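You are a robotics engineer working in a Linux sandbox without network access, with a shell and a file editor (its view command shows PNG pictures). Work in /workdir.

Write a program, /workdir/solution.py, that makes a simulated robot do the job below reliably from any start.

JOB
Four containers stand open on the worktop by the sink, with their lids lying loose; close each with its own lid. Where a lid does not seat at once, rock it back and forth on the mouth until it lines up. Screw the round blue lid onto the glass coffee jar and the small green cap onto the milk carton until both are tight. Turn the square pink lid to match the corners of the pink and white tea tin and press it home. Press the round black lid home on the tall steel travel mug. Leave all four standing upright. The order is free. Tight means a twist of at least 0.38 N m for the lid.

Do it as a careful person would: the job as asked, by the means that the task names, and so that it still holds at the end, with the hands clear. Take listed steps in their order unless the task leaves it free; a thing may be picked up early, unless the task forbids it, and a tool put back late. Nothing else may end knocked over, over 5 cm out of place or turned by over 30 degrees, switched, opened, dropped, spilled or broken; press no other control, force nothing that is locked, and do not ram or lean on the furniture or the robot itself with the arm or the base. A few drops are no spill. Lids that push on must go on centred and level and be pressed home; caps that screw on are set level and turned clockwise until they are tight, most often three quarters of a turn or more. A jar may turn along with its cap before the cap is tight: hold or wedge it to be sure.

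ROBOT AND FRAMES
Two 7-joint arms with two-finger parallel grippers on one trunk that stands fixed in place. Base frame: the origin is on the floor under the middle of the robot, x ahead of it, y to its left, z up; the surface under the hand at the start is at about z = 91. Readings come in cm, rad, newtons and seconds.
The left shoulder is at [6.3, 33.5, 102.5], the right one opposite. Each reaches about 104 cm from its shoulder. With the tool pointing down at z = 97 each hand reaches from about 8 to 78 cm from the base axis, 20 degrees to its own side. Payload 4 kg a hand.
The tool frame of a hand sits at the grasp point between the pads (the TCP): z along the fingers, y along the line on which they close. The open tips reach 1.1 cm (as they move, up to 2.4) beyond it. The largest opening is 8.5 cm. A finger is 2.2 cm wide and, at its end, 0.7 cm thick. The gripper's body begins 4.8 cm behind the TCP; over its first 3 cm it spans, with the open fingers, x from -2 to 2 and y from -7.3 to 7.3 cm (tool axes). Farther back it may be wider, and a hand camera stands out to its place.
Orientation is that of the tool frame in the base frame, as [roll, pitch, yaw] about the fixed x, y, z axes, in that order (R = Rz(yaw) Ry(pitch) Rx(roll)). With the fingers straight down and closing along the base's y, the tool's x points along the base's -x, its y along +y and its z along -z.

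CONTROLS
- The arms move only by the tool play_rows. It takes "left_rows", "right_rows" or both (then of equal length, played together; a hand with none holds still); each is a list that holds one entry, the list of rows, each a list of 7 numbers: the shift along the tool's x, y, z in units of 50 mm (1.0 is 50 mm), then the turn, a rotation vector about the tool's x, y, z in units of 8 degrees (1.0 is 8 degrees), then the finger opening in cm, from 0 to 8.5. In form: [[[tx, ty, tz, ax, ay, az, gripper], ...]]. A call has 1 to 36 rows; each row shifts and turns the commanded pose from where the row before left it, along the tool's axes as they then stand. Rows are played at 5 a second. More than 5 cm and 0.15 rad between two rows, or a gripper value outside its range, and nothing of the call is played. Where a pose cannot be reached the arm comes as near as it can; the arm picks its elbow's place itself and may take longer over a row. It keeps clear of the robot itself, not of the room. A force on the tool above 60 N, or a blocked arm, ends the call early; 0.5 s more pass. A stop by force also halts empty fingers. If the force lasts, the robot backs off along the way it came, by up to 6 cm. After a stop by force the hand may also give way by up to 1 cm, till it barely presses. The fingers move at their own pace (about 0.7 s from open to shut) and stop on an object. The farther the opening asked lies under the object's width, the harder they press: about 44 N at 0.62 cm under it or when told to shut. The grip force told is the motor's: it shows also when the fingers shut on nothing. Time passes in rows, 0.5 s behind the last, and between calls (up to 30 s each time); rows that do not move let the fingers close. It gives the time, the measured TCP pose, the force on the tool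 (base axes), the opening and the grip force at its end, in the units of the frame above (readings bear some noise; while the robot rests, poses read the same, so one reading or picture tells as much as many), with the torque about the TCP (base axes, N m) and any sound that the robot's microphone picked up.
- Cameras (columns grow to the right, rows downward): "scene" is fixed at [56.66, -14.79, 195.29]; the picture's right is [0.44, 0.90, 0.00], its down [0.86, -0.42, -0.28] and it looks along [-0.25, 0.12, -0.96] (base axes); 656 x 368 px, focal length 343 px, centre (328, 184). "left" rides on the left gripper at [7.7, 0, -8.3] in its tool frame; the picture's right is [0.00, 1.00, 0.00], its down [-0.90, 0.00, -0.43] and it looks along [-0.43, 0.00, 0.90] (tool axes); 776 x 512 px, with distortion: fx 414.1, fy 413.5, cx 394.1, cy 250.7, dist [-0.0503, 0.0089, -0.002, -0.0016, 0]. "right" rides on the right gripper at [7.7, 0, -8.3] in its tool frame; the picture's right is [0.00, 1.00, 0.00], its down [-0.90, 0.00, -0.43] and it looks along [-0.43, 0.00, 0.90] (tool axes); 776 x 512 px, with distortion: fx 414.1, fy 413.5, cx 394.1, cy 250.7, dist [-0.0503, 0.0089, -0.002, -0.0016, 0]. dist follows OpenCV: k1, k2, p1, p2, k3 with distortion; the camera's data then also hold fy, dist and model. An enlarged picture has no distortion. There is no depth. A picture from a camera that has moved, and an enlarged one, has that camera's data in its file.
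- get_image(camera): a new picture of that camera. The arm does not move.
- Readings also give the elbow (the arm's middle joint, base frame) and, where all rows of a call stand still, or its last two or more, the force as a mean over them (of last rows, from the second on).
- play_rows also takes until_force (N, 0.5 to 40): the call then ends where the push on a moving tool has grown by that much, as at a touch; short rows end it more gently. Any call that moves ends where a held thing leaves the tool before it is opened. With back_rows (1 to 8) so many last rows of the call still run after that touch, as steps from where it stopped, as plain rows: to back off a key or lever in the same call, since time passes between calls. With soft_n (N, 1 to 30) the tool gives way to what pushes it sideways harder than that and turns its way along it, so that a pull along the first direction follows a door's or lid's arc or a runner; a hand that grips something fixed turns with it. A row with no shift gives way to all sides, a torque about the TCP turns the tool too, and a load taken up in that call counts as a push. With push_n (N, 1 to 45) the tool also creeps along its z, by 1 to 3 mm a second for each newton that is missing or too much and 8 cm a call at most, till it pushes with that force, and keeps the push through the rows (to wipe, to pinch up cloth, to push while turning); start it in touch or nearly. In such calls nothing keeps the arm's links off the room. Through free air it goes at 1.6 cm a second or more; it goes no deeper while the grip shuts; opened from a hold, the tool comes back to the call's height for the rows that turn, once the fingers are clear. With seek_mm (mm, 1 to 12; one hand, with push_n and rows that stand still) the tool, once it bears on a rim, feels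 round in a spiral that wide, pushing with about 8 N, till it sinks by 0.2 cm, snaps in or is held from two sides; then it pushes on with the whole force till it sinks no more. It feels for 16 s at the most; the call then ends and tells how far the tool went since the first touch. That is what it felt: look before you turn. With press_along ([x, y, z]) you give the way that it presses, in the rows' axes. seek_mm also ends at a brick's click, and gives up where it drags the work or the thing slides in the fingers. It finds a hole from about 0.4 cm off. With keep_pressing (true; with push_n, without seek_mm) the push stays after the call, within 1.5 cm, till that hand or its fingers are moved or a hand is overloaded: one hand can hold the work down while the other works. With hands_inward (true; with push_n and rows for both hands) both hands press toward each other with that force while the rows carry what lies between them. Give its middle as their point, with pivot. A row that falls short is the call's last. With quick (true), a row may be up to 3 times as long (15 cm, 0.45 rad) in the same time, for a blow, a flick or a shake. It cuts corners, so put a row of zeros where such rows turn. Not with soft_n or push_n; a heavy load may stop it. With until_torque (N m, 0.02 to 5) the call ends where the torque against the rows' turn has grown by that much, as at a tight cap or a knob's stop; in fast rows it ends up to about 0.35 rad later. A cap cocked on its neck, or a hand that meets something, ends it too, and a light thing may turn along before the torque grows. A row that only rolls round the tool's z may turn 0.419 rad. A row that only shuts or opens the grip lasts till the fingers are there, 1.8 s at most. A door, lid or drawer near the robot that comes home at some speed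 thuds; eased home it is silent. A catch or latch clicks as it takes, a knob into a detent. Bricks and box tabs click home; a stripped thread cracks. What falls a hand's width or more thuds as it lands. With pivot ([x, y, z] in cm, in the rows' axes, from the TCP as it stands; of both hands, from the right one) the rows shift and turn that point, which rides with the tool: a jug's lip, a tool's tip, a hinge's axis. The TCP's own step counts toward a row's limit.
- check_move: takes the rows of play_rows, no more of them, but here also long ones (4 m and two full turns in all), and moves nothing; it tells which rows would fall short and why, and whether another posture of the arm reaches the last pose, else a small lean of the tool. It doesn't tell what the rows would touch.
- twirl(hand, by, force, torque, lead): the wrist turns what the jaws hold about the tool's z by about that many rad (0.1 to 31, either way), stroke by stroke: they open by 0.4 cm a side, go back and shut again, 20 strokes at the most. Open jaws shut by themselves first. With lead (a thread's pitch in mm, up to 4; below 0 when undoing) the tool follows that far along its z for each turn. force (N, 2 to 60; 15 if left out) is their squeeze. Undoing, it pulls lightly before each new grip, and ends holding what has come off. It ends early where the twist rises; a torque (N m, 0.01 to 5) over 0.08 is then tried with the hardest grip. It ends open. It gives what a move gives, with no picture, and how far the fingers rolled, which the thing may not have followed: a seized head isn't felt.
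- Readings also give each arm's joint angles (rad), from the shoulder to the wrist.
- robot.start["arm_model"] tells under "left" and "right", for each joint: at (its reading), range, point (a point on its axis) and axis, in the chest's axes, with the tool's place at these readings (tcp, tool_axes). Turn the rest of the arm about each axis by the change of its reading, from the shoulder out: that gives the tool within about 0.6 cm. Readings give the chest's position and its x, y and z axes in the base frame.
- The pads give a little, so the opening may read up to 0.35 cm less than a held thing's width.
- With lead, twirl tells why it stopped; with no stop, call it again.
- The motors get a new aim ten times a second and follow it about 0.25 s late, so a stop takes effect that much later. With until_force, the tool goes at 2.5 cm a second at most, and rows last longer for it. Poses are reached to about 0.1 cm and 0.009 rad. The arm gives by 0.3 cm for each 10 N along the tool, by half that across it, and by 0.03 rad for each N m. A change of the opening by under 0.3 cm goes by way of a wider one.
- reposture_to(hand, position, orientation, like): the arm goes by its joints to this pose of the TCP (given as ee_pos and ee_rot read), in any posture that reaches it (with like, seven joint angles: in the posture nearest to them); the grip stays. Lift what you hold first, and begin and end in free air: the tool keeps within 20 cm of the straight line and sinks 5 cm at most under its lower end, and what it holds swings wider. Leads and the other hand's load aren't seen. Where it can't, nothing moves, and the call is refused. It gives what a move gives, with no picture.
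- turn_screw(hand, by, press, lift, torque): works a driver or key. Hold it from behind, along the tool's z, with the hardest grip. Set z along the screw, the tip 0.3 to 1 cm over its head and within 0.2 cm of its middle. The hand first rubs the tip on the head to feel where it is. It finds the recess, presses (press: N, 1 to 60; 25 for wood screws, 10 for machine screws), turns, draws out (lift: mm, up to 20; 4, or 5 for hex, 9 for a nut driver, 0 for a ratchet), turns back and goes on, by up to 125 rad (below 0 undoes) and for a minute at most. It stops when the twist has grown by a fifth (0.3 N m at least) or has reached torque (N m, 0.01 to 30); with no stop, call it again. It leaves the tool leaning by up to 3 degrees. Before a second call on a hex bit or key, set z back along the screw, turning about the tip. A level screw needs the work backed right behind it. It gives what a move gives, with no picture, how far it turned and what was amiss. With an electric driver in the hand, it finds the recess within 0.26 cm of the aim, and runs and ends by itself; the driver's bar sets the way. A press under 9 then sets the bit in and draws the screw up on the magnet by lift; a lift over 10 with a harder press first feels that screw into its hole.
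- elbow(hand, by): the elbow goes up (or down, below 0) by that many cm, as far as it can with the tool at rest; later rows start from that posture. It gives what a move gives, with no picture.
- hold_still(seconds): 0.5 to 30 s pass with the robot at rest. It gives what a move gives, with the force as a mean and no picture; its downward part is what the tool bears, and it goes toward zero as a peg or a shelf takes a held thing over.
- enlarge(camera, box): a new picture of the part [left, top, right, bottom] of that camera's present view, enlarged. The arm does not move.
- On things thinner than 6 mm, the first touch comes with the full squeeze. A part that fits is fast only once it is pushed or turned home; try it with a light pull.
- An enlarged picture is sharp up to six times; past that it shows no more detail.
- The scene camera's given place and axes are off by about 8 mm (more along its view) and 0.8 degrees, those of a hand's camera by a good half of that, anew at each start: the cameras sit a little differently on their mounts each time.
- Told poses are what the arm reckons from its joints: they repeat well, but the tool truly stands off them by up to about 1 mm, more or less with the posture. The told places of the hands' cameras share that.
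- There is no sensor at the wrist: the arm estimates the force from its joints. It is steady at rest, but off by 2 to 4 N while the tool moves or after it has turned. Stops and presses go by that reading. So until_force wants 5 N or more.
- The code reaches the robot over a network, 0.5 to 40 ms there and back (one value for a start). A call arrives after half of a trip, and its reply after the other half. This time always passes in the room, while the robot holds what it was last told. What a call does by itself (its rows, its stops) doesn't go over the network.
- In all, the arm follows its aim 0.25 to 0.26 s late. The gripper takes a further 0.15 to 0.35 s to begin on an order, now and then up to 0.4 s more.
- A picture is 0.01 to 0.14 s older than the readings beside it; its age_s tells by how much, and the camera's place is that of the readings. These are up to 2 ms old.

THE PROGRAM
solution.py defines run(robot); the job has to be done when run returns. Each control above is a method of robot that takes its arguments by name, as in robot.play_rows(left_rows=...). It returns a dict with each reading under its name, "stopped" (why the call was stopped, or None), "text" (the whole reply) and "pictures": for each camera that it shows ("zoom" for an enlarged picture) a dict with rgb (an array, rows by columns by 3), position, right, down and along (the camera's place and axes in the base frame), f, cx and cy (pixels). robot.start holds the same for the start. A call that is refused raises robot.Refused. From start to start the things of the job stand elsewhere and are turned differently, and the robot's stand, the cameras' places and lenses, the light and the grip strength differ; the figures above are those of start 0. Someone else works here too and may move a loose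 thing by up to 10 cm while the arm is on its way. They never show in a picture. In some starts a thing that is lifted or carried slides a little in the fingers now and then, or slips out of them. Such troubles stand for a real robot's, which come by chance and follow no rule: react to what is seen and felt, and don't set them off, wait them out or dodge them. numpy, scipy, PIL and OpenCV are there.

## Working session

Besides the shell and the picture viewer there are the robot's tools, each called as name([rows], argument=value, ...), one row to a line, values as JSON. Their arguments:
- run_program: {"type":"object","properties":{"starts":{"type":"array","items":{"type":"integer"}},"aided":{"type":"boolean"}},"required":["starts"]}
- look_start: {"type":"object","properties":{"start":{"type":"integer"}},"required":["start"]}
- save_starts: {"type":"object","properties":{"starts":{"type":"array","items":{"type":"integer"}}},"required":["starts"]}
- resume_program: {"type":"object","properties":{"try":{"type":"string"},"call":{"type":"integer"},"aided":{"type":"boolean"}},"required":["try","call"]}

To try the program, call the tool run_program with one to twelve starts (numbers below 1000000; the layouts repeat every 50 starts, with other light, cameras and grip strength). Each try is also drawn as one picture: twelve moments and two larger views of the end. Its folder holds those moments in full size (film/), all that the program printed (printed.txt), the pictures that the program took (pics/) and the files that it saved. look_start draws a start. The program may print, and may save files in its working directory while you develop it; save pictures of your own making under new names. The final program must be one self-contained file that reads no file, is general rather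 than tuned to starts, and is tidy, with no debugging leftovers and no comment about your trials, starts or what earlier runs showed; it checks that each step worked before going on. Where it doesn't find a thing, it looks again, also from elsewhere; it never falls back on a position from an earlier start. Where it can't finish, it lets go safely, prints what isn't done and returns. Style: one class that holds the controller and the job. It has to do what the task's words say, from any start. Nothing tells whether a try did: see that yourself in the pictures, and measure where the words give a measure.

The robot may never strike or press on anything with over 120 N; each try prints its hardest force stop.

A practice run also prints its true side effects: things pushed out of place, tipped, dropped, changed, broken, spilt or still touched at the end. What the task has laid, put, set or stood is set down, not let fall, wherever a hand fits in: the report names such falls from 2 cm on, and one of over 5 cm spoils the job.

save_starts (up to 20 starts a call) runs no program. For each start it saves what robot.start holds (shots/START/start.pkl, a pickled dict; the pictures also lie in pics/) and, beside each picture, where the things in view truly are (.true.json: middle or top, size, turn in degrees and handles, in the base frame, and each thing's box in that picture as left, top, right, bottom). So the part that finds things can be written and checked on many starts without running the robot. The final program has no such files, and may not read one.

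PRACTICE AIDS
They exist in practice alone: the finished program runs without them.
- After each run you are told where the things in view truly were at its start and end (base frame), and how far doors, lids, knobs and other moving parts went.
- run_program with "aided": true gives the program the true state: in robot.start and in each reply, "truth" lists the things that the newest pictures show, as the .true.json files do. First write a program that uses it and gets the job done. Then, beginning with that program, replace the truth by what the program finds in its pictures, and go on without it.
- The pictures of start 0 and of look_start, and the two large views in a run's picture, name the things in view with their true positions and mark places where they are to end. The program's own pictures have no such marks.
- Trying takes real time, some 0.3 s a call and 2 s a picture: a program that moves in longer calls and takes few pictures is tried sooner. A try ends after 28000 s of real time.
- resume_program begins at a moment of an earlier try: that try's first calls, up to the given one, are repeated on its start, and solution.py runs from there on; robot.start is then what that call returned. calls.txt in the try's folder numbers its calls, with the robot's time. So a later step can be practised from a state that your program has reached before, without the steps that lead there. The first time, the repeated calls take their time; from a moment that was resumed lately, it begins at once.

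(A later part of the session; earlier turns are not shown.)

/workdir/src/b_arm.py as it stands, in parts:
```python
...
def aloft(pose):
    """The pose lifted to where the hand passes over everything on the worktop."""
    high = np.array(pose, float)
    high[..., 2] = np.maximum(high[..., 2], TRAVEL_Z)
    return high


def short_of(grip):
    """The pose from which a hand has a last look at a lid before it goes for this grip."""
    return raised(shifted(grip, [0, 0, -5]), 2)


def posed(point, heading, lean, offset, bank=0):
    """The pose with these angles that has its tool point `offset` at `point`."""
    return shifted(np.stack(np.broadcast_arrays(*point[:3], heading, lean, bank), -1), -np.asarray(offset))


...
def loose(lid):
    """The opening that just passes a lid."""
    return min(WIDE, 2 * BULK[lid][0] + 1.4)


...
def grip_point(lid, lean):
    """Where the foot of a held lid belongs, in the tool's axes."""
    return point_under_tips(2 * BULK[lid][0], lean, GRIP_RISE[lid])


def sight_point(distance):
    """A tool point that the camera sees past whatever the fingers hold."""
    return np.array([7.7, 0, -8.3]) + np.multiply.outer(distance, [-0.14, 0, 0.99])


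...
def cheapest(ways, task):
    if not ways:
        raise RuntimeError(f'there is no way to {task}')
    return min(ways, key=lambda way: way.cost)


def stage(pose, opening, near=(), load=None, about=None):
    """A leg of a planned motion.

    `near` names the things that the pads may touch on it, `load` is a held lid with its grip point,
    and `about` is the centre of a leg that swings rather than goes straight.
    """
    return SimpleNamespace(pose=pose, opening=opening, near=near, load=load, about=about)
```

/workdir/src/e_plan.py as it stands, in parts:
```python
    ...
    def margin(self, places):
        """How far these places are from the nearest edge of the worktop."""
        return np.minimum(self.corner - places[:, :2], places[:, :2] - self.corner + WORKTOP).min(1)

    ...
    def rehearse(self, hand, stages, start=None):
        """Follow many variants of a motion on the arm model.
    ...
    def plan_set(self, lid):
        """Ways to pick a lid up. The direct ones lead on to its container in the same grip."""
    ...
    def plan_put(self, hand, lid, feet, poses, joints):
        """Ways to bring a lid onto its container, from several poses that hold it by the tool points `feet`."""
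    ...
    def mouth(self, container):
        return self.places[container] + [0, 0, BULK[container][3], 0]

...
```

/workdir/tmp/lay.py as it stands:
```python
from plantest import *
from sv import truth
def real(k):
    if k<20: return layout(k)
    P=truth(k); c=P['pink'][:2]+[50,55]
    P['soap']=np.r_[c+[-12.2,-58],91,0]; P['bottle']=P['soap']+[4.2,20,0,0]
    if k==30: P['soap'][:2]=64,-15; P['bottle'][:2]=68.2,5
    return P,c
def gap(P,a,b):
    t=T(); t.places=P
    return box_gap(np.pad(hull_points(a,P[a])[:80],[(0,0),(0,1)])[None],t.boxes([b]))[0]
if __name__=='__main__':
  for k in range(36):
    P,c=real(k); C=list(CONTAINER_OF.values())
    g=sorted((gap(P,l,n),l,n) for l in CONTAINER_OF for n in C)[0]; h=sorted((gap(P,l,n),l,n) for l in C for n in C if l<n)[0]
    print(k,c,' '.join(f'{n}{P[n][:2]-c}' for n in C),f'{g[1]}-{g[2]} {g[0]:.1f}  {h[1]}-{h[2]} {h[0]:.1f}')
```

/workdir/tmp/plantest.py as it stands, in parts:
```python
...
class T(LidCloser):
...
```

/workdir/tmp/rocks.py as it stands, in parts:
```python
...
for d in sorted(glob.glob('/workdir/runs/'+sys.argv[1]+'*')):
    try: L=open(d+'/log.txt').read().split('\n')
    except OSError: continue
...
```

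```bash
cd /workdir && ls runs | wc -l; grep -H "heard: thud" runs/*/log.txt | sed 's#runs/##; s#/log.txt##; s/  */ /g; s/F \[.*T \[[^]]*\]//' | cut -c1-230; grep -l "slipped" runs/*/printed.txt
```

```text
158
015_start0:41 78.7 put/approach/move r [ 39.32 -27.15 119.89 41.23 21.89 0.08]  w 6.99 pink[35.6, -27.5, 91.9]y61t0z91.0 ['heard: thud', 'stopped in row 12 (right hand): the held thing left the tool; ']
015_start67:79 142.5 pick/move l [ 33.1 20.91 119.88 -60.24 12.2 -0.09]  w 7.45 black[36.5, 22.3, 95.1]y119t115z89.4 ['heard: thud']
016_start67:362 646.2 close/put/approach/move r [ 48.37 4.75 119.96 63.04 42.23 0.02]  w 1.44 green[40.5, 10.3, 91.5]y79t0z91.0 ['heard: thud', 'stopped in row 9 (right hand): the held thing left the tool; ']
016_start67:414 739.4 close/put/fingers l [ 64.53 3.42 114.07 -35.04 42.57 0.15]  w 4.1 carton[65.9, 2.6, 101.1]y-151t0z91.0 green[62.9, 6.2, 91.5]y-32t180z91.0 ['heard: thud']
017_start51:63 135.1 turn_over/set_down/move l [ 52.96 20.97 104.67 -44.98 -0.11 -0.03]  w 5.44 blue[53.0, 21.0, 92.3]y47t180z91.0 ['heard: thud', 'stopped in row 5 (left hand): the held thing left the tool; ']
021_start101:131 223.4 pick/move l [ 37.92 21. 119.42 -74.89 31.63 0.18]  w 7.06 black[34.8, 19.7, 95.1]y114t90z90.0 ['heard: thud', 'stopped in row 12 (left hand): the held thing left the tool; ']
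026_start65:42 84.8 job/close/put/approach/move r [ 45.99 -23.16 120.04 13.03 32.03 0.32]  w 7.0 pink[43.2, -23.1, 91.9]y31t0z91.0 ['heard: thud', 'stopped in row 18 (right hand): the held thing left the tool; ']
026_start65:76 154.6 job/close/put/approach/move r [ 46.58 -22.99 119.98 -5.9 32.09 0.27]  w 7.0 pink[46.5, -23.0, 92.0]y-4t0z91.1 ['heard: thud']
028_start117:93 180.2 job/close/fetch/pick/move l [ 32.96 20.99 116.24 -59.93 12.32 0.26]  w 7.06 ['heard: thud, thud, thud, thud', 'stopped in row 11 (left hand): the held thing left the tool; ']
031_start16:39 80.1 job/close/put/approach/move r [ 45.61 -33.43 119.86 64.44 51.51 0.48]  w 7.0 pink[38.4, -25.8, 91.9]y78t0z91.0 ['heard: thud', 'stopped in row 8 (right hand): the held thing left the tool; ']
032_start10:201 354.4 job/close/put/approach/move l [ 47.79 7.1 120. -44.9 21.89 0.19]  w 7.05 black[48.6, 8.1, 92.5]y-63t180z91.0 ['heard: thud', 'stopped in row 7 (left hand): the held thing left the tool; ']
039_start200:61 109.4 job/close/put/approach/move r [ 35.03 -27.91 119.98 66.45 22. 0.4 ]  w 7.0 pink[24.0, -26.7, 91.9]y82t0z91.0 ['heard: thud', 'stopped in row 8 (right hand): the held thing left the tool; ']
039_start213:166 304.4 job/close/put/approach/move l [ 47.02 32.25 119.94 -60.97 11.97 -0.31]  w 7.03 ['heard: thud, thud, thud', 'stopped in row 8 (left hand): the held thing left the tool; ']
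runs/029_start23/printed.txt
runs/035_start29/printed.txt
```

```bash
cd /workdir && cat src/b_arm.py src/f_look.py
```

```text
# ---------------------------------------------------------------- poses and arm geometry

def tool_axes(pose):
    """The tool's axes, as columns, for one pose or a stack of them."""
    turn = Rotation.from_euler('ZXY', pose[..., [3, 5, 4]] * [1, 1, -1], degrees=True)
    return turn.as_matrix() * [1, -1, -1]


def level_axes(yaw):
    return Rotation.from_euler('z', yaw, degrees=True).as_matrix()


def pose_of(position, axes, heading):
    """The pose of a tool frame, with its heading wound as near as may be to the given one."""
    turn, bank, lean = Rotation.from_matrix(axes * [1, -1, -1]).as_euler('ZXY', degrees=True)
    return np.r_[position, heading + wrapped(turn - heading), -lean, bank]


def wrapped(angle, period=360):
    return (angle + period / 2) % period - period / 2


def shifted(pose, offset):
    """The pose moved by an offset in its own axes."""
    moved = np.array(pose, float)
    moved[..., :3] += np.einsum('...ij,...j->...i', tool_axes(moved), offset)
    return moved


def raised(pose, by):
    return pose + np.array([0, 0, by, 0, 0, 0])


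def aloft(pose):
    """The pose lifted to where the hand passes over everything on the worktop."""
    high = np.array(pose, float)
    high[..., 2] = np.maximum(high[..., 2], TRAVEL_Z)
    return high


def short_of(grip):
    """The pose from which a hand has a last look at a lid before it goes for this grip."""
    return raised(shifted(grip, [0, 0, -5]), 2)


def posed(point, heading, lean, offset, bank=0):
    """The pose with these angles that has its tool point `offset` at `point`."""
    return shifted(np.stack(np.broadcast_arrays(*point[:3], heading, lean, bank), -1), -np.asarray(offset))


def swung(pose, centre, by):
    """The pose turned clockwise about the upright line through `centre`."""
    turned = np.array(pose, float)
    arm = (turned[..., 0] - centre[0] + 1j * (turned[..., 1] - centre[1])) * np.exp(-1j * np.radians(by))
    turned[..., 0], turned[..., 1] = centre[0] + arm.real, centre[1] + arm.imag
    turned[..., 3] -= by
    return turned


def eased(rows):
    """Shares of a way that takes so many rows at full speed, with a soft start and stop."""
    count = int(rows) + 3
    speed = np.minimum(np.minimum(np.arange(1, count + 1), np.arange(count, 0, -1)), 3)
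    return np.cumsum(speed) / speed.sum()


def loose(lid):
    """The opening that just passes a lid."""
    return min(WIDE, 2 * BULK[lid][0] + 1.4)


def tip_reach(opening):
    """How far the fingertips stand beyond the TCP."""
    return np.sqrt(5.715 ** 2 - (opening / 2 - 0.54) ** 2) - 3.25


def point_under_tips(opening, lean, gap):
    """The tool point that lies `gap` under the lowest part of the leaning fingertips."""
    sin, cos = np.sin(np.radians(lean)), np.cos(np.radians(lean))
    across = -0.77 * np.clip(np.divide(lean, 30), -1, 1)
    drop = gap + (1.1 - abs(across)) * abs(sin)
    return np.stack([across - drop * sin, 0 * sin, tip_reach(opening) + drop * cos], -1)


def grip_point(lid, lean):
    """Where the foot of a held lid belongs, in the tool's axes."""
    return point_under_tips(2 * BULK[lid][0], lean, GRIP_RISE[lid])


def sight_point(distance):
    """A tool point that the camera sees past whatever the fingers hold."""
    return np.array([7.7, 0, -8.3]) + np.multiply.outer(distance, [-0.14, 0, 0.99])


def arm_frames(arm, joints):
    """TCPs, tool axes, joint points and joint axes for a stack of joint readings."""
    turn = np.tile(np.eye(3), (len(joints), 1, 1))
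    shift = np.tile(arm.chest, (len(joints), 1))
    points, axes = [], []
    for point, axis, angle in zip(arm.point, arm.axis, (joints - arm.at).T[:, :, None, None]):
        points.append(turn @ point + shift)
        axes.append(turn @ axis)
        cross = np.cross(np.eye(3), axis / np.linalg.norm(axis))
        turn = turn @ (np.eye(3) + np.sin(angle) * cross + (1 - np.cos(angle)) * (cross @ cross))
        shift = points[-1] - turn @ point
    return turn @ arm.tcp + shift, turn @ arm.tool_axes.T, np.stack(points, 1), np.stack(axes, 1)


def follow(arm, joints, position, axes):
    """Least joint motion to nearby tool frames: the new joints, what is still missing, and the joint points."""
    for _ in range(3):
        tcp, now, points, spins = arm_frames(arm, joints)
        miss = np.c_[(position - tcp) / 30, np.cross(now, axes, axis=1).sum(2) / 2]
        rates = np.concatenate([np.cross(spins, tcp[:, None] - points) / 30, spins], 2)
        step = rates @ np.linalg.solve(rates.transpose(0, 2, 1) @ rates + 1e-3 * np.eye(6), miss[..., None])
        joints = np.clip(joints + step[..., 0], *arm.range.T)
    return joints, 30 * np.linalg.norm(miss, axis=1), points


def hand_balls(opening):
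    """Balls [x, y, z, radius] in the tool's axes: those meant to touch the work, and the rest of the hand."""
    half, tip = opening / 2, tip_reach(opening)
    pads = [(0, side * (half + 0.4), tip - back, 1.2) for side in (1, -1) for back in (1.0, 2.8)]
    body = [(0, 0, -10.5, 3.9), (0, 0, -14, 4.0), (0, 0, -18, 4.1), (0, 0, -22, 4.3), (0, 0, -26.5, 4.6),
            (0, 0, -31, 5.3), (8.3, 0, -9.5, 2.1), (5.7, 0, -15, 2.7), (-3.6, 0, -9.7, 2.3)]
    for side in (1, -1):
        body += [(0, side * (half + 1.2), tip - 4.9, 2.0), (0, side * (4.4 + 0.18 * half), tip - 8.5, 2.1),
                 (0, side * 1.8, -7.2, 2.4), (5.5, side * 3, -15, 2.6)]
    return np.array(pads), np.array(body)


def link_balls(points):
    """Balls along the upper arm and the forearm, for stacks of joint points."""
    shoulder, elbow, wrist = points[:, 1], points[:, 3], points[:, 5]
    centres = np.concatenate([np.linspace(elbow, shoulder, 6)[:4], np.linspace(elbow, wrist, 6)[1:5]])
    return np.concatenate([centres, np.full((*centres.shape[:2], 1), 5.3)], 2).transpose(1, 0, 2)


def carried(balls, position, axes):
    """Balls given in a stack of frames, in the base frame."""
    centres = position[:, None] + balls[:, :3] @ axes.transpose(0, 2, 1)
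    return np.concatenate([centres, np.broadcast_to(balls[:, 3:], (*centres.shape[:2], 1))], 2)


def outline(half_x, half_y, corner, count):
    """Points evenly along a rounded rectangle, and their outward normals."""
    angles = np.linspace(0.001, 2 * np.pi + 0.001, 241)
    normals = np.c_[np.cos(angles), np.sin(angles)]
    points = np.sign(normals) * [half_x - corner, half_y - corner] + corner * normals
    along = np.r_[0, np.cumsum(np.linalg.norm(np.diff(points, axis=0), axis=1))]
    even = (np.arange(count) + 0.5) * along[-1] / count
    both = np.stack([np.interp(even, along, column) for column in np.c_[points, normals].T], 1)
    return both[:, :2], both[:, 2:]


def lid_balls(lid):
    half, _, corner, height = BULK[lid]
    ball = height / 2
    ring = outline(half - ball, half - ball, corner - ball, 12)[0]
    return np.c_[ring, np.full((12, 2), ball)]


def box_gap(balls, boxes):
    """Least gap between each set of balls and the boxes [x, y, yaw, half x, half y, corner, bottom, top]."""
    gap = np.full(len(balls), 99.0)
    for x, y, yaw, half_x, half_y, corner, bottom, top in boxes:
        flat = (balls[..., 0] - x + 1j * (balls[..., 1] - y)) * np.exp(-1j * np.radians(yaw))
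        aside = np.hypot(np.maximum(abs(flat.real) - half_x + corner, 0),
                         np.maximum(abs(flat.imag) - half_y + corner, 0)) - corner
        above = np.maximum(balls[..., 2] - top, bottom - balls[..., 2])
        gap = np.minimum(gap, (np.hypot(np.maximum(aside, 0), np.maximum(above, 0)) - balls[..., 3]).min(1))
    return gap


def ball_gap(balls, others):
    """Least gap between each set of balls and one other set."""
    centres, rest = balls[..., :3], others[:, :3]
    squares = (centres ** 2).sum(-1)[..., None] + (rest ** 2).sum(-1) - 2 * centres @ rest.T
    return (np.sqrt(np.maximum(squares, 0)) - balls[..., 3:] - others[:, 3]).min((-1, -2))


def choices(*values):
    """Every combination of the values, as one array for each."""
    return np.array(list(itertools.product(*values)), float).T


def ranked(cost, **columns):
    """The variants that have a finite cost, the cheapest first, each with its entry of every column."""
    return [SimpleNamespace(cost=cost[i], **{name: column[i] for name, column in columns.items()})
            for i in np.argsort(cost) if np.isfinite(cost[i])]


def cheapest(ways, task):
    if not ways:
        raise RuntimeError(f'there is no way to {task}')
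    return min(ways, key=lambda way: way.cost)


def stage(pose, opening, near=(), load=None, about=None):
    """A leg of a planned motion.

    `near` names the things that the pads may touch on it, `load` is a held lid with its grip point,
    and `about` is the centre of a leg that swings rather than goes straight.
    """
    return SimpleNamespace(pose=pose, opening=opening, near=near, load=load, about=about)

    # ------------------------------------------------------------ looking

    def shoot(self, hand):
        """A picture by a resting hand's camera, with that hand's pose and opening."""
        self.now = self.robot.hold_still(seconds=0.5)
        self.check_load()
        return self.robot.get_image(camera=hand)['pictures'][hand], self.pose(hand), self.width(hand)

    def view(self, hand, picture, pose, width):
        """A hand's picture as a view without its fingers and its load, which is measured on the way."""
        view = view_of(picture, *self.mounts[hand], self.whites[hand])
        if self.loaded(hand):
            self.measure_load(view)
            cover(view, self.load.foot + hull_points(self.load.lid, np.zeros(4)) @ self.load.axes.T)
        for block in finger_blocks(width):
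            cover(view, block)
        return reframed(view, pose[:3], tool_axes(pose))

    def look(self, hand):
        return self.view(hand, *self.shoot(hand))

    def measure_load(self, view):
        """See how the held lid has slid, in a view in the tool's frame. The cap is too small to tell its distance."""
        load = self.load
        slide, share = fit_place(reframed(view, -load.foot @ load.axes, load.axes.T), load.lid, np.zeros(4),
                                 free_height=load.lid != 'green', held=True)
        if share > GOOD_FIT:
            slide = slide[:3] * [1, 0, 1]
            load.foot = load.foot + load.axes @ slide * (1 if np.linalg.norm(slide) > 0.22 else 0.3)

    def showing(self, lid):
        """Which of a seated lid and its container is plain to see from above."""
        return 'carton' if lid == 'green' else lid

    def note(self, name, place):
        """Keep a thing's new place. A seated lid and its container go together."""
        yaw = self.places.get(name, place)[3]
        self.places[name] = np.r_[place[:3], yaw + wrapped(place[3] - yaw, 180)]
        for lid in self.seated:
            if name in (lid, CONTAINER_OF[lid]):
                self.places[lid][:2] = self.places[CONTAINER_OF[lid]][:2] = place[:2]

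    def survey(self, thorough):
        """Look over the worktop with both hands; from other places too, to be thorough or if something is missing."""
        views = []
        for aside in (0, 1):
            for hand, side in SIDES.items():
                shots = []
                for pose in LOOKOUTS[hand] + aside * np.array([-3, 9 * side, -1, 10 * side, 6, 0]):
                    self.move(hand, pose, may_fall_short=True)
                    shots.append(self.shoot(hand))
                self.withdraw(hand)
                if hand not in self.mounts:
                    pictures, _, widths = zip(*shots)
                    self.whites[hand] = worktop_colour(pictures)
                    self.mounts[hand] = fit_mount(pictures, np.mean(widths))[:2]
                views += [self.view(hand, *shot) for shot in shots]
            if self.corner is None:
                self.corner = find_corner(views)
            if self.identify(views) and not thorough:
                break

    def search(self, views, found, name, least, reach=ANYWHERE, levels=None):
        """Search a survey's views for a thing, clear of those found so far, and add it to them if it scores enough.

        Any dark patch may pass for the mouth of the tin or the mug, so these have to fit closely too.
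        """
        if name not in self.places and reach < ANYWHERE:
            return False
        known, taken = self.places.get(name, np.r_[self.corner, TABLE_Z]), spots_of(found, name)
        low, high = np.clip([known[:2] - reach, known[:2] + reach], self.corner - WORKTOP, self.corner - 1)
        for _ in range(4):
            place, score = max((find(views, name, level, low, high, taken) for level in levels or [known[2]]),
                               key=lambda hit: hit[1])
            if score < least:
                break
            if name not in ('tin', 'mug') or mean_fit(views, name, place) > CLOSE_FIT:
                found[name] = place
                self.note(name, place)
                return True
            taken.append((place, 4))
        return False

    def identify(self, views):
        """Find the things in a survey's views: first where they were, then farther off. Tells whether all were.

        Of two things that look alike, the one that is less easily mistaken is sought first.
        """
        found = {}
        for least, reach in ((SURE, 1.5), (LIKELY, 1.5), (LIKELY, 13), (LIKELY, ANYWHERE)):
            for name in ('carton', 'soap', 'bottle'):
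                if name not in found:
                    self.search(views, found, name, least, reach)
            for lid in ('black', 'blue', 'pink'):
                container, atop = CONTAINER_OF[lid], lid in self.places and self.places[lid][2] > TABLE_Z + 8
                if container not in found and atop and self.search(views, found, lid, SURE, reach + 1):
                    found[container] = self.places[container]
                if container not in found and lid not in self.closed:
                    self.search(views, found, container, least, reach)
                if lid == 'black' and lid not in {*found, *self.handled}:
                    self.search(views, found, lid, SURE, reach)
        if 'black' not in self.handled:
            found.pop('black', None)
        self.seated &= {*found, *self.closed}
        if 'carton' in found and capped(views, self.mouth('carton')):
            found['green'] = self.places['green'] = self.mouth('carton') - [0, 0, HOME['green'], 0]
            self.seated.add('green')
        self.find_loose(copy.deepcopy(views), found)
        return len(found) == len(BULK)

    def find_loose(self, views, found):
        """Find the lids that are not on their containers. One that has fallen may lie high, or stand on its edge."""
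        for view, name in itertools.product(views, found):
            cover(view, hull_points(name, self.places[name]))
        self.standing.clear()
        for lid in CONTAINER_OF:
            if lid in found or lid in self.closed:
                continue
            if not self.search(views, found, lid, SURE, levels=[TABLE_Z]):
                least = LIKELY / 2 if lid in self.handled else LIKELY
                self.search(views, found, lid, least, levels=list(TABLE_Z + np.arange(0, 21, 1.5)))
            stance = find_on_edge(views, lid, found[lid]) if lid in found and lid in self.handled else None
            if stance is not None:
                self.places[lid] = stance + [0, 0, BULK[lid][0] - BULK[lid][3], 0]
                self.standing.add(lid)

    def search_near(self, view, name, reach):
        """The likeliest place of a thing within `reach` of where it was, and its score."""
        known = self.places[name]
        others = {other: place for other, place in self.places.items() if np.linalg.norm((place - known)[:2]) > 2}
        return find([view], name, known[2], known[:2] - reach, known[:2] + reach, spots_of(others, name))

    def glance(self, hand):
        """Make sure that nothing shows in a hand's view where it was not before."""
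        view = self.look(hand)
        low_view = copy.deepcopy(view)
        for name in set(self.places) - set(CONTAINER_OF):
            cover(low_view, hull_points(name, self.places[name]))
        sights = [(self.showing(lid) if lid in self.seated else container, view)
                  for lid, container in CONTAINER_OF.items()]
        sights += [(lid, low_view) for lid in CONTAINER_OF if lid not in self.seated | self.standing]
        for name, view in sights:
            if name not in self.places or self.alarms.count(name) > 1:
                continue
            place, score = self.search_near(view, name, 11)
            if (share_in_view(view, name, place) > 0.9 and np.linalg.norm((place - self.places[name])[:2]) > 1.5
                    and score > max(SURE, self.search_near(view, name, 0.7)[1] + 0.25)
                    and fit_place(view, name, place)[1] > 0.5):
                self.alarms.append(name)
                self.note(name, place)
                raise RuntimeError(f'the {TITLES[name]} has been moved')

    def locate(self, view, name):
        """Measure a thing from close by."""
        known = self.places[name]
        perched = name in CONTAINER_OF and name not in self.seated & set(TIGHT) and known[2] > TABLE_Z + 0.5
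        place, share = fit_place(view, name, known, perched)
        if share < CLOSE_FIT:
            place, share = max((place, share), fit_place(view, name, self.search_near(view, name, 2)[0], perched),
                               key=lambda fit: fit[1])
        if share < GOOD_FIT:
            raise RuntimeError(f'the {TITLES[name]} is not where it was')
        self.note(name, place)
```

```bash
cd /workdir && for r in 207 213 217; do echo == $r; grep -v "shoot\|JOINTS" runs/039_start$r/log.txt | grep -B9 -A3 "^Trouble with the pink" | sed 's/  */ /g; s/, /,/g; s/job\/close\///' | cut -c1-240; done; grep -c "left the tool; the comm" runs/03[6-9]*/log.txt | grep -v ":0"
```

```text
== 207
57 102.3 put/seat/sink r [ 48.13 -24.09 102.65 72.19 11.92 -0.02] F [-1.4,-2.8,6.2] T [0.31,0.05,0.11] w 8.15 pink[48.1,-24.0,101.8]y73t0z100.9 
DEPTH pink 1.35
58 103.8 put/fingers r [ 48.13 -24.09 102.66 72.1 11.8 0.09] F [-0.6,-2.1,0.5] T [0.22,-0.02,0.11] w 8.5 
59 105.3 press/move r [ 48.11 -24.07 106.92 72.07 11.8 -0.03] F [-3.2,-2.2,-0.7] T [0.26,-0.31,-0.29] w 8.5 
60 107.0 press/fingers r [ 48.13 -24.1 106.93 72.14 11.92 0.31] F [-1.2,-1.3,-0.4] T [0.21,-0.12,-0.17] w 0.55 
61 108.2 press/move r [ 48.08 -24.36 107.23 72.27 11.8 -0.2 ] F [-2.6,-3.1,-0.1] T [0.38,-0.31,-0.15] w 0.55 
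62 109.3 press/move r [ 47.99 -24.27 105.93 72.04 11.86 0.09] F [1.7,1.0,1.0] T [-0.2,0.25,0.13] w 0.55 
63 111.8 press r [ 48.03 -24.29 105.18 71.92 11.57 -0.48] F [-4.9,-1.3,34.6] T [-0.38,0.61,0.09] w 0.55 pink[48.1,-24.0,101.7]y73t0z100.8 ['heard: snap']
64 113.2 press/move r [ 48.01 -24.33 106.78 71.89 11.8 -0.09] F [0.4,0.9,1.6] T [-0.07,0.19,0.06] w 0.51 ['stopped in row 5 (right hand): the held thing left the tool; ']
Trouble with the pink lid: stopped in row 5 (right hand): the held thing left the tool; the commanded pose is now the measured one.
65 115.1 job/regroup/clear/withdraw/rise/move r [ 48.01 -24.32 119.94 71.77 11.8 -0.09] F [-0.6,-0.9,-0.1] T [0.13,-0.04,-0.05] w 0.51 
66 118.1 job/regroup/clear/withdraw/move r [ 27.94 -50.01 124.02 0.02 10.08 0.09] F [2.9,1.4,1.1] T [0.0,0.51,-0.01] w 8.46 
67 121.0 job/regroup/survey/move l [ 50.02 27.91 130. -60.08 45.03 -0.15] F [0.9,-2.0,2.6] T [0.56,0.02,0.07] w 8.5 
--
92 159.3 reach_for/approach/feel_to/move r [ 47.34 -24.03 109.41 -12.13 11.69 -0.2 ] F [0.8,-0.4,-0.9] T [0.02,0.2,0.07] w 8.46 
FIT pink 0.81 [ 48.15 -24. 100.81 71.51]
NOTE locate pink [ 48.15 -24. 100.81 71.51] err [ 0.05 0. 0.01 -1.49]
95 162.0 press/move r [ 47.4 -24.02 107.16 -12.13 11.69 -0.2 ] F [-1.5,1.6,-2.1] T [-0.3,-0.21,0.07] w 8.46 
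96 164.1 press/fingers r [ 47.38 -24.02 107.17 -12.13 11.69 -0.2 ] F [-0.9,1.7,-1.5] T [-0.37,-0.08,0.05] w 0.55 
97 165.2 press/move r [ 48.01 -23.98 107.29 -12.15 12.03 0.26] F [-1.2,1.7,-3.2] T [-0.37,-0.21,-0.02] w 0.55 
98 166.3 press/move r [ 47.92 -23.9 105.88 -12.13 11.69 -0.2 ] F [0.9,-0.6,2.9] T [0.26,0.14,0.08] w 0.55 
99 168.8 press r [ 47.99 -23.82 105.18 -11.93 12.78 -0.03] F [-4.4,-3.7,33.9] T [0.34,0.32,0.18] w 0.0 
100 170.2 press/move r [ 47.98 -23.93 106.35 -11.87 11.92 -0.31] F [0.8,-1.3,0.9] T [0.23,0.15,0.12] w 0.59 ['stopped in row 5 (right hand): the held thing left the tool; ']
Trouble with the pink lid: stopped in row 5 (right hand): the held thing left the tool; the commanded pose is now the measured one.
101 172.1 job/regroup/clear/withdraw/rise/move r [ 48.01 -23.96 119.98 -11.87 11.92 -0.31] F [0.7,-2.1,0.5] T [0.34,0.01,-0.01] w 0.59 
102 174.7 job/regroup/clear/withdraw/move r [ 27.92 -49.89 124.05 -0.06 9.91 -0.02] F [2.3,0.6,1.9] T [-0.01,0.42,0.05] w 8.5 
103 177.6 job/regroup/survey/move l [ 50.05 27.96 129.98 -59.81 44.81 0.06] F [1.8,-1.9,3.9] T [0.64,0.24,-0.07] w 8.5 
== 213
51 102.0 put/seat/sink r [ 58.64 -26.39 103.04 -19.76 11.4 0.03] F [1.1,-1.9,6.1] T [0.23,0.33,0.05] w 8.15 pink[58.6,-26.4,101.8]y-20t0z100.9 
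DEPTH pink 1.02
52 103.8 put/fingers r [ 58.63 -26.4 103.04 -19.76 11.29 0.03] F [1.9,-1.4,-0.1] T [0.21,0.31,0.03] w 8.51 
53 105.3 press/move r [ 58.62 -26.43 106.93 -19.76 11.29 0.03] F [0.4,-0.2,-2.5] T [0.15,0.05,0.0] w 8.51 
54 107.0 press/fingers r [ 58.63 -26.42 106.9 -19.76 11.29 0.03] F [0.2,-0.1,-1.9] T [0.12,0.07,0.0] w 0.56 
55 108.2 press/move r [ 58.42 -26.37 107.3 -19.76 11.4 0.03] F [0.8,-0.7,-2.3] T [0.13,0.06,0.02] w 0.56 
56 109.4 press/move r [ 58.45 -26.31 105.84 -19.76 11.29 0.03] F [0.2,-0.4,1.7] T [0.19,-0.03,0.03] w 0.56 
57 111.9 press r [ 58.47 -26.36 105.04 -19.81 12.32 0.31] F [-3.6,-2.3,33.3] T [0.1,0.35,-0.05] w 0.0 pink[58.6,-26.4,101.7]y-20t0z100.8 ['heard: snap']
58 113.4 press/move r [ 58.47 -26.38 106.54 -19.49 11.46 -0.03] F [-1.5,0.2,2.7] T [0.03,-0.25,0.01] w 0.59 ['stopped in row 5 (right hand): the held thing left the tool; ']
Trouble with the pink lid: stopped in row 5 (right hand): the held thing left the tool; the commanded pose is now the measured one.
59 115.3 job/regroup/clear/withdraw/rise/move r [ 58.49 -26.42 119.9 -19.49 11.4 -0.03] F [0.7,-0.3,2.8] T [0.04,0.12,0.02] w 0.59 
60 118.2 job/regroup/clear/withdraw/move r [ 27.85 -49.89 123.98 -0.4 10.08 0.03] F [1.0,0.3,0.2] T [0.11,0.09,-0.07] w 8.48 
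61 121.1 job/regroup/survey/move l [ 50.02 27.94 130.03 -60.28 45.03 -0.06] F [-0.9,1.6,0.9] T [0.1,-0.14,-0.01] w 8.51 
== 217
51 102.0 put/seat/sink r [ 60.95 -21.2 102.91 -44.9 22.4 0.46] F [-1.1,0.9,5.5] T [-0.28,-0.24,-0.1] w 8.16 tin[60.9,-21.1,96.7]y135t0z91.0 pink[61.0,-21.2,102.1]y-45t6z100.7 
DEPTH pink 1.14
52 104.2 put/fingers r [ 60.95 -21.19 103. -44.9 22.52 0.45] F [0.4,-0.1,1.1] T [0.04,0.01,-0.13] w 8.53 tin[60.9,-21.1,96.6]y135t0z91.0 pink[60.9,-21.1,101.8]y-45t0z100.9 
53 105.7 press/move r [ 60.97 -21.33 106.81 -44.84 22. 0.35] F [0.8,-0.3,-0.2] T [0.05,0.1,-0.11] w 8.53 
54 107.7 press/fingers r [ 60.97 -21.33 106.83 -44.84 22. 0.35] F [0.1,0.0,0.7] T [-0.01,-0.02,-0.15] w 0.57 
55 108.8 press/move r [ 60.74 -20.87 107.3 -44.95 22.17 -0.08] F [0.1,-0.7,-0.5] T [-0.02,-0.12,-0.08] w 0.57 
56 109.9 press/move r [ 60.63 -20.92 105.93 -44.94 22.69 0.08] F [0.6,1.0,-0.1] T [-0.1,0.01,0.0] w 0.57 
57 113.2 press r [ 60.66 -20.91 105.09 -44.95 23.78 0.97] F [-2.2,-0.6,32.8] T [-0.03,0.29,-0.03] w 1.17 pink[60.9,-21.1,101.7]y-45t0z100.8 ['heard: snap']
58 114.6 press/move r [ 60.71 -20.99 106.52 -44.99 22.92 0.24] F [-0.3,1.6,0.0] T [-0.17,0.0,-0.19] w 0.0 ['stopped in row 5 (right hand): the held thing left the tool; ']
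Trouble with the pink lid: stopped in row 5 (right hand): the held thing left the tool; the commanded pose is now the measured one.
59 116.5 job/regroup/clear/withdraw/rise/move r [ 60.61 -20.95 120.01 -44.89 22.8 0.35] F [-0.3,-0.4,-0.1] T [-0.07,-0.05,0.07] w 0.47 
60 119.6 job/regroup/clear/withdraw/move r [ 28.03 -50.01 124.02 -0.27 10.2 0.09] F [-0.8,1.0,1.6] T [-0.17,-0.13,-0.01] w 8.53 
61 122.0 job/regroup/clear/withdraw r [ 28.01 -50. 124.01 -0.15 10.08 -0.2 ] F [1.2,1.4,1.9] T [-0.11,0.27,-0.1] w 8.53 
runs/039_start207/log.txt:2
runs/039_start213/log.txt:1
runs/039_start217/log.txt:1
```

```bash
cd /workdir && grep -v "shoot\|JOINTS" runs/039_start202/log.txt | grep -B26 -A1 "^Trouble with the black" | sed 's/  */ /g; s/, /,/g; s/job\/close\///' | cut -c1-240; grep -n "snap" runs/039_start202/log.txt | cut -c1-200
```

```text
NOTE locate black [37.98 16. 91. 0. ] err [-0.02 0. 0. 0. ]
91 171.5 fetch/pick/take/settle/feel_to/move l [ 37.96 15.95 96.34 -29.98 11.8 0.2 ] F [0.7,-0.5,0.2] T [-0.08,0.25,-0.24] w 8.53 
92 172.2 fetch/pick/take/settle l [ 38.06 16. 96.36 -29.87 11.8 0.2 ] F [-0.3,-0.8,0.0] T [-0.05,0.13,-0.16] w 8.53 
93 173.9 fetch/pick/take/settle/feel_to/move l [ 38.01 16. 93.32 -30.33 11.8 -0.09] F [1.2,-0.4,0.8] T [0.24,0.2,0.03] w 8.53 
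94 175.2 fetch/pick/take/grip/fingers l [ 38.01 15.99 93.35 -30.21 11.92 -0.09] F [0.6,-1.0,1.9] T [0.36,0.11,0.01] w 8.12 
95 178.1 fetch/pick/move l [ 38.03 16.06 119.96 -30.21 11.8 -0.09] F [0.7,1.1,-0.4] T [0.01,0.19,0.13] w 8.04 black[37.9,16.2,118.4]y93t1z116.7 
96 179.9 put/approach/move l [ 44.31 24.12 120.01 -14.99 11.69 0.09] F [0.1,-0.2,-0.5] T [0.05,-0.15,0.09] w 8.04 black[44.1,24.2,118.1]y109t2z116.5 
HELD black 0.56 [-0.26 -0.02 -1.19 0. ]
LOAD black [-1.01 -0. 3.41] err [-0.12 0.06 0.12]
99 183.2 put/approach/feel_to/move l [ 44.41 24.03 116.47 -15.08 11.92 -0.31] F [-0.1,0.5,0.3] T [0.08,0.01,0.08] w 8.04 black[44.2,24.1,114.6]y109t2z112.9 
HELD black 0.61 [ 0. -0.02 0. -0. ]
LOAD black [-1.01 -0. 3.41] err [-0.08 0.04 0.13]
FIT mug 0.75 [51.32 22.13 91. 0. ]
NOTE locate mug [51.32 22.13 91. 0. ] err [ 0.02 -0.07 0. 0. ]
102 188.5 put/seat/feel_to/move l [ 51.56 22.17 111.38 -14.63 12.26 -0.09] F [1.2,0.8,-0.5] T [-0.24,0.19,-0.16] w 8.04 black[51.4,22.2,109.4]y109t2z107.7 
103 189.6 put/seat/settle/feel_to/move l [ 51.61 22.03 110.28 -15.08 11.57 0.2 ] F [0.3,-1.8,-0.4] T [0.33,-0.05,0.14] w 8.04 black[51.4,22.1,108.4]y109t1z106.7 
104 191.8 put/seat/sink/move l [ 51.61 22.01 109.46 -15.04 12.2 -0.15] F [-0.6,1.4,4.0] T [-0.14,-0.27,-0.07] w 8.04 mug[51.4,22.2,98.7]y58t1z91.0 black[51.4,22.1,107.5]y109t5z105.5 
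105 193.9 put/seat/sink l [ 51.63 22. 109.41 -15.06 12.2 -0.2 ] F [-1.8,1.5,5.8] T [-0.21,-0.25,-0.18] w 8.04 mug[51.4,22.1,98.7]y58t1z91.0 black[51.4,22.1,107.5]y109t6z105.4 
DEPTH black 0.43
106 195.6 put/fingers l [ 51.63 21.99 109.45 -15.11 12.2 -0.2 ] F [-0.1,1.4,0.0] T [-0.29,-0.14,-0.17] w 8.53 mug[51.3,22.2,98.6]y58t0z91.0 black[51.3,22.2,107.5]y108t7z105.3 
107 197.1 press/move l [ 51.59 22.03 112.77 -15.11 12.32 -0.2 ] F [-0.6,1.2,-0.6] T [-0.21,0.1,-0.01] w 8.53 
108 199.1 press/fingers l [ 51.57 22.02 112.7 -15.19 11.97 -0.31] F [-0.9,0.6,-1.1] T [-0.22,0.09,0.06] w 0.48 
109 200.2 press/move l [ 51.19 22.2 113.07 -15.15 12.38 -0.09] F [-0.6,1.2,-1.1] T [-0.19,0.06,-0.15] w 0.48 
110 201.3 press/move l [ 51.07 22.2 111.94 -15.22 12.09 0.37] F [0.9,-0.2,1.3] T [-0.03,0.08,-0.09] w 0.48 
111 203.9 press l [ 51.12 22.11 111.49 -15.15 13.12 0.65] F [-4.1,3.0,34.3] T [-0.12,0.28,-0.08] w 0.44 mug[51.3,22.1,98.6]y58t0z91.0 black[51.4,22.1,107.5]y108t7z105.3 
112 205.4 press/move l [ 51.15 22.2 114.47 -15.12 12.2 0.31] F [0.0,-0.8,0.8] T [0.16,-0.01,0.07] w 0.48 mug[51.3,22.2,98.6]y58t0z91.0 black[51.3,22.1,107.5]y108t7z105.3 
Trouble with the black lid: it does not go home.
113 206.9 job/regroup/clear/withdraw/rise/move l [ 51.2 22.21 120.01 -15.12 12.2 0.31] F [-0.1,-1.0,-0.9] T [0.2,-0.1,-0.11] w 0.48 
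78:59 114.2 job/close/press r [ 70.1  -18.15 105.23  14.06  24.01  -0.08] F [-7.0, -3.6, 34.1] T [0.14, 0.18, 0.25] w 0.52  pink[70.7, -18.1, 101.7]y14t0z100.8 ['heard: snap']
80:The pink lid is pressed home, with a snap.
235:185 335.2 job/close/press l [ 50.97  22.25 111.21 -29.87  23.21   1.03] F [-4.1, 2.1, 32.7] T [0.12, 0.56, -0.04] w 0.6  mug[51.4, 22.1, 98.7]y58t0z91.0 black[51.4, 22.1, 107.0]y67t0z105.5 ['heard
237:The black lid is pressed home, with a snap.
```

```bash
cd /workdir && cat tmp/synth4.py | head -80; sed -n 1,40p tmp/synth2.py; cat ed.py; ls shots | tr '\n' ' '; nproc
```

```text
from synth2 import *
def holds(k):
    t=T(); t.places,t.corner=synth(k); o=[]
    for lid,c in CONTAINER_OF.items():
        t.places[lid]=t.mouth(c)-[0,0,HOME[lid],0]
        if lid in TIGHT:
            t0=time.time(); w=t.plan_tighten(lid); how='plain' if w and not w[0].spin else 'spin' if w else 'NONE'
            if not w:
                r=t.plan_room(lid)
                if r: how='room'
            o.append((k,lid,how,t.places[c].round(),t.corner,w and round(w[0].cost,1),round(time.time()-t0)))
    return o
if __name__=='__main__':
    import multiprocessing as mp,collections
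    R=sum(mp.Pool(2).map(holds,eval(sys.argv[1]),1),[])
    print(collections.Counter(r[1:3] for r in R))
    for r in R:
        if r[2] in('NONE','room'): print(str(r).replace('np.float64','').replace('array',''))
import os; os.environ['OMP_NUM_THREADS']=os.environ['OPENBLAS_NUM_THREADS']='1'
from lay import *
C=list(CONTAINER_OF.values())
X={n:np.array([real(k)[0][n][:2]-real(k)[1] for k in range(36)]) for n in C}
_t=T()
def gap(P,a,b):
    _t.places=P
    if np.linalg.norm((P[a]-P[b])[:2])>16: return 9
    return box_gap(np.pad(hull_points(a,P[a])[:80],[(0,0),(0,1)])[None],_t.boxes([b])[:1])[0]
def synth(k,wide=1.3):
    g=np.random.default_rng(k); c=np.array([g.choice([80,85,90.]),g.choice([27,32,32,37.])])
    while 1:
        P={n:np.r_[c+X[n].mean(0)+wide*X[n].std(0)*g.normal(size=2),91,g.uniform(0,180)] for n in C}
        if any((P[n][:2]-c>[-10,-4.5]).any() or (P[n][:2]-c<[-56,-62]).any() for n in C): continue
        so=c+([-12.2,g.uniform(-61.5,-55)] if g.random()<.75 else [g.uniform(-17.5,-8),-52])
        P['soap']=np.r_[so,91,0]; P['bottle']=P['soap']+[4.2,20,0,0]
        x,y=c-[50,55]; P['pink']=np.array([x,y,91,0])
        for n,e in(('blue',14),('green',28),('black',44)): P[n]=np.array([x-2,y+e,91,0])
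        d=lambda a,b:np.linalg.norm((P[a]-P[b])[:2])
        if all(d(a,b)>10 for a in C for b in('soap','bottle')) and all(d(a,b)>9 and gap(P,a,b)>3.2 for a in C for b in C if a<b) and all(d(a,b)>5 and gap(P,a,b)>1 for a in CONTAINER_OF for b in C): return P,c
def sets(k):
    t=T(); t.places,t.corner=synth(k); o=[]
    for lid,c in CONTAINER_OF.items():
        g=min((gap(t.places,lid,n),n) for n in C)
        if g[0]<8:
            t0=time.time(); w=t.plan_set(lid); w=w and cheapest(w,'')
            o.append((k,lid,g[1],round(g[0],1),'NONE' if not w else 'direct' if w.direct else 'detour',w and (w.hand,w.lean,w.heading,round(w.cost,1)),round(time.time()-t0,1)))
        t.places[lid]=t.mouth(c)-[0,0,HOME[lid],0]
    return o
if __name__=='__main__':
    import multiprocessing as mp,collections
    R=sum(mp.Pool(2).map(sets,eval(sys.argv[1]),1),[])
    print(collections.Counter(r[4] for r in R),np.mean([r[-1] for r in R]))
    for r in R:
        if r[4]!='direct' or len(sys.argv)>2: print(str(r).replace('np.float64',''))
def sub(p,*pairs):
    p='/workdir/'+p; s=open(p).read()
    for a,b in pairs:
        assert s.count(a)==1,(p,a,s.count(a)); s=s.replace(a,b)
    open(p,'w').write(s)
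def between(p,a,b,new):
    p='/workdir/'+p; s=open(p).read(); i=s.index(a); j=s.index(b,i+1) if b else len(s); open(p,'w').write(s[:i]+new+s[j:])
0 1 10 11 12 13 14 15 16 17 18 19 2 3 4 5 6 7 8 9 2
```

```bash
cd /workdir && cat tmp/lay.py; cat > tmp/edge.py <<'E'
import os; os.environ['OMP_NUM_THREADS']=os.environ['OPENBLAS_NUM_THREADS']='1'
from lay import *
def one(k):
    t=T(); t.places,t.corner=real(k); o=[]
    for lid,c in CONTAINER_OF.items():
        w=t.plan_set(lid)
        if w:
            w=cheapest(w,'')
            if w.direct:
                grip=posed(t.places[lid],w.heading,w.lean,grip_point(lid,w.lean))
                _,ends=t.rehearse(w.hand,[stage(aloft(short_of(grip)),WIDE),stage(short_of(grip),WIDE),stage(grip,loose(lid),[lid]),stage(aloft(grip),loose(lid),[lid])])
                p=t.plan_put(w.hand,lid,grip_point(lid,np.array([w.lean])),aloft(grip)[None],ends[-1])[0]
                look=posed(t.mouth(c),p.heading,w.lean,sight_point(p.distance))
                o.append(f"{lid[:3]} {w.hand[0]} l{w.lean:.0f} h{p.heading:4.0f} d{p.distance:.0f} m{t.margin(look[None])[0]:3.0f}/{t.margin(t.places[c][None])[0]:2.0f}")
            else: o.append(lid+' detour')
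        else: o.append(lid+' none')
        t.places[lid]=t.mouth(c)-[0,0,HOME[lid],0]
    return f'{k:2} '+' | '.join(o)
if __name__=='__main__':
    import multiprocessing as mp
    for r in mp.Pool(2).map(one,range(36),1): print(r)
E
cd tmp && time python edge.py > edge0.txt; cat edge0.txt
```

```text
from plantest import *
from sv import truth
def real(k):
    if k<20: return layout(k)
    P=truth(k); c=P['pink'][:2]+[50,55]
    P['soap']=np.r_[c+[-12.2,-58],91,0]; P['bottle']=P['soap']+[4.2,20,0,0]
    if k==30: P['soap'][:2]=64,-15; P['bottle'][:2]=68.2,5
    return P,c
def gap(P,a,b):
    t=T(); t.places=P
    return box_gap(np.pad(hull_points(a,P[a])[:80],[(0,0),(0,1)])[None],t.boxes([b]))[0]
if __name__=='__main__':
  for k in range(36):
    P,c=real(k); C=list(CONTAINER_OF.values())
    g=sorted((gap(P,l,n),l,n) for l in CONTAINER_OF for n in C)[0]; h=sorted((gap(P,l,n),l,n) for l in C for n in C if l<n)[0]
    print(k,c,' '.join(f'{n}{P[n][:2]-c}' for n in C),f'{g[1]}-{g[2]} {g[0]:.1f}  {h[1]}-{h[2]} {h[0]:.1f}')
 0 pin r l22 h  -4 d25 m 12/12 | bla l l12 h -45 d20 m 17/22 | blu r l12 h  60 d20 m 17/21 | gre r l22 h  45 d20 m 18/24
 1 pin r l32 h  68 d25 m -7/ 4 | bla l l32 h -15 d20 m  7/ 9 | blu r l22 h  60 d20 m 12/20 | gre r l22 h  60 d20 m 24/28
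 2 pin r l22 h  14 d20 m 19/19 | bla l l12 h -15 d20 m  3/ 5 | blu r l12 h  30 d20 m 16/20 | gre l l22 h   0 d20 m 24/24
 3 pin r l22 h -25 d20 m 13/ 9 | bla l l12 h -30 d20 m  5/ 9 | blu r l22 h  30 d20 m 17/22 | gre l l32 h  15 d20 m 26/21
 4 pin r l12 h  61 d20 m  8/14 | bla l l12 h -15 d25 m 14/16 | blu r l22 h  60 d20 m 20/24 | gre l l12 h   0 d20 m 13/13
 5 pin r l22 h  -2 d20 m  7/ 6 | bla l l12 h -60 d20 m 26/29 | blu l l22 h -60 d20 m 19/21 | gre l l22 h -15 d20 m 16/18
 6 pin r l32 h  22 d20 m  1/ 5 | bla l l22 h -45 d20 m 12/18 | blu r l22 h   0 d20 m 17/17 | gre r l22 h  60 d20 m 21/25
 7 pin r l12 h  72 d20 m -2/ 5 | bla l l12 h -30 d20 m 25/19 | blu r l22 h  60 d20 m 14/21 | gre l l22 h -45 d20 m 23/29
 8 pin r l22 h -51 d20 m 20/13 | bla l l22 h -30 d20 m 15/19 | blu r l22 h  30 d20 m 16/23 | gre r l42 h  60 d20 m 18/13
 9 pin r l22 h  21 d20 m  1/ 4 | bla l l12 h -60 d20 m -0/ 6 | blu r l12 h  45 d20 m 25/30 | gre r l22 h  75 d20 m 30/22
10 pin r l22 h  27 d20 m  0/ 4 | bla l l22 h -45 d20 m 20/26 | blu l l42 h -30 d20 m 22/18 | gre r l22 h  45 d20 m 16/23
11 pin r l22 h -30 d20 m 25/20 | bla l l12 h -15 d20 m  5/ 7 | blu l l32 h -45 d20 m 15/22 | gre r l32 h  75 d20 m 19/22
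12 pin r l12 h  49 d20 m 13/19 | bla l l22 h -30 d20 m 15/19 | blu r l12 h  30 d20 m 14/18 | gre r l22 h  75 d20 m 23/24
13 pin r l12 h -19 d20 m 10/ 8 | bla l l12 h -15 d20 m  4/ 6 | blu r l22 h  75 d20 m 16/18 | gre l l32 h   0 d20 m 25/27
14 pin r l32 h  -9 d20 m 10/ 8 | bla l l12 h -30 d20 m  8/12 | blu r l12 h  45 d20 m 18/23 | gre l l22 h   0 d20 m 28/19
15 pin r l32 h  -5 d20 m 10/10 | bla l l12 h -60 d20 m 13/19 | blu r l32 h  45 d20 m 26/20 | gre l l22 h -15 d20 m 17/26
16 pin r l32 h  46 d20 m -1/ 6 | bla l l22 h -30 d20 m  9/14 | blu r l22 h  30 d20 m 18/22 | gre l l22 h   0 d20 m 25/29
17 pin r l22 h -45 d20 m 19/13 | bla l l12 h -45 d20 m 20/25 | blu l l32 h -60 d20 m 16/22 | gre l l32 h   0 d20 m 29/19
18 pin r l12 h   7 d20 m  7/ 8 | bla l l22 h -15 d20 m  9/12 | blu l l32 h -30 d20 m 20/25 | gre r l22 h  45 d20 m 16/23
19 pin r l12 h  52 d20 m  5/10 | bla l l22 h -15 d20 m  4/ 6 | blu r l32 h  30 d20 m 28/24 | gre l l32 h  30 d20 m 11/ 6
20 pin r l0 h  12 d20 m  7/ 8 | bla l l22 h -45 d20 m 21/27 | blu r l32 h  30 d20 m 27/21 | gre l l32 h  15 d20 m 23/17
21 pin r l22 h   2 d20 m  7/ 7 | bla l l22 h -30 d20 m 17/21 | blu l l22 h -30 d20 m 15/23 | gre r l22 h  45 d20 m 15/21
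22 pin r l22 h  22 d20 m  4/ 7 | bla l l12 h -15 d20 m 12/14 | blu r l22 h  60 d20 m 24/30 | gre l l12 h   0 d20 m  6/ 6
23 pin r l12 h  -8 d20 m 18/17 | bla l l12 h -30 d20 m  4/ 8 | blu l l22 h -15 d20 m 18/21 | gre l l22 h  15 d20 m 17/15
24 pin r l12 h   3 d20 m 11/12 | bla l l42 h -15 d20 m 11/12 | blu l l32 h -30 d20 m 21/24 | gre l l22 h -15 d20 m 13/22
25 pin r l22 h  47 d25 m 25/31 | bla l l42 h -45 d20 m  8/16 | blu r l22 h  30 d20 m 13/17 | gre r l42 h 105 d20 m 11/ 8
26 pin r l12 h  89 d20 m  3/10 | bla l l12 h -30 d20 m 15/19 | blu r l22 h  45 d20 m 16/22 | gre l l22 h -15 d20 m 14/22
27 pin r l12 h  34 d20 m 15/19 | bla l l12 h -60 d20 m  6/12 | blu r l12 h  60 d20 m 15/21 | gre r l22 h  60 d20 m 21/25
28 pin r l12 h  51 d20 m  7/13 | bla l l12 h -15 d20 m  8/10 | blu r l22 h   0 d20 m 18/18 | gre r l32 h  90 d20 m 19/19
29 pin r l12 h  59 d20 m  9/15 | bla l l22 h -60 d20 m 10/17 | blu l l22 h -30 d25 m 26/25 | gre l l22 h   0 d20 m 17/26
30 pin r l22 h  42 d20 m  5/11 | bla l l12 h -60 d20 m  1/ 7 | blu l l22 h -45 d20 m 13/19 | green none
31 pin r l12 h  55 d20 m  0/ 6 | bla l l22 h -30 d20 m 16/20 | blu r l12 h  60 d20 m 18/21 | gre r l32 h  45 d20 m 21/22
32 pin r l22 h  52 d20 m 23/26 | bla l l32 h -30 d25 m  9/16 | blu r l12 h  15 d20 m  9/10 | gre l l22 h   0 d20 m 19/19
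33 pin r l22 h   9 d25 m 22/23 | bla l l12 h -45 d20 m  3/ 8 | blu r l12 h  45 d20 m 18/23 | gre l l22 h   0 d20 m 18/18
34 pin r l12 h -14 d20 m 15/13 | bla l l22 h -30 d20 m  1/ 5 | blu r l32 h  45 d20 m 29/22 | gre r l42 h  75 d20 m 15/18
35 pin r l0 h 113 d20 m  0/ 5 | bla l l12 h -30 d20 m 10/14 | blu r l22 h  45 d20 m 14/20 | gre l l22 h   0 d20 m 28/19
real	1m6.053s
user	2m3.337s
sys	0m3.921s
```

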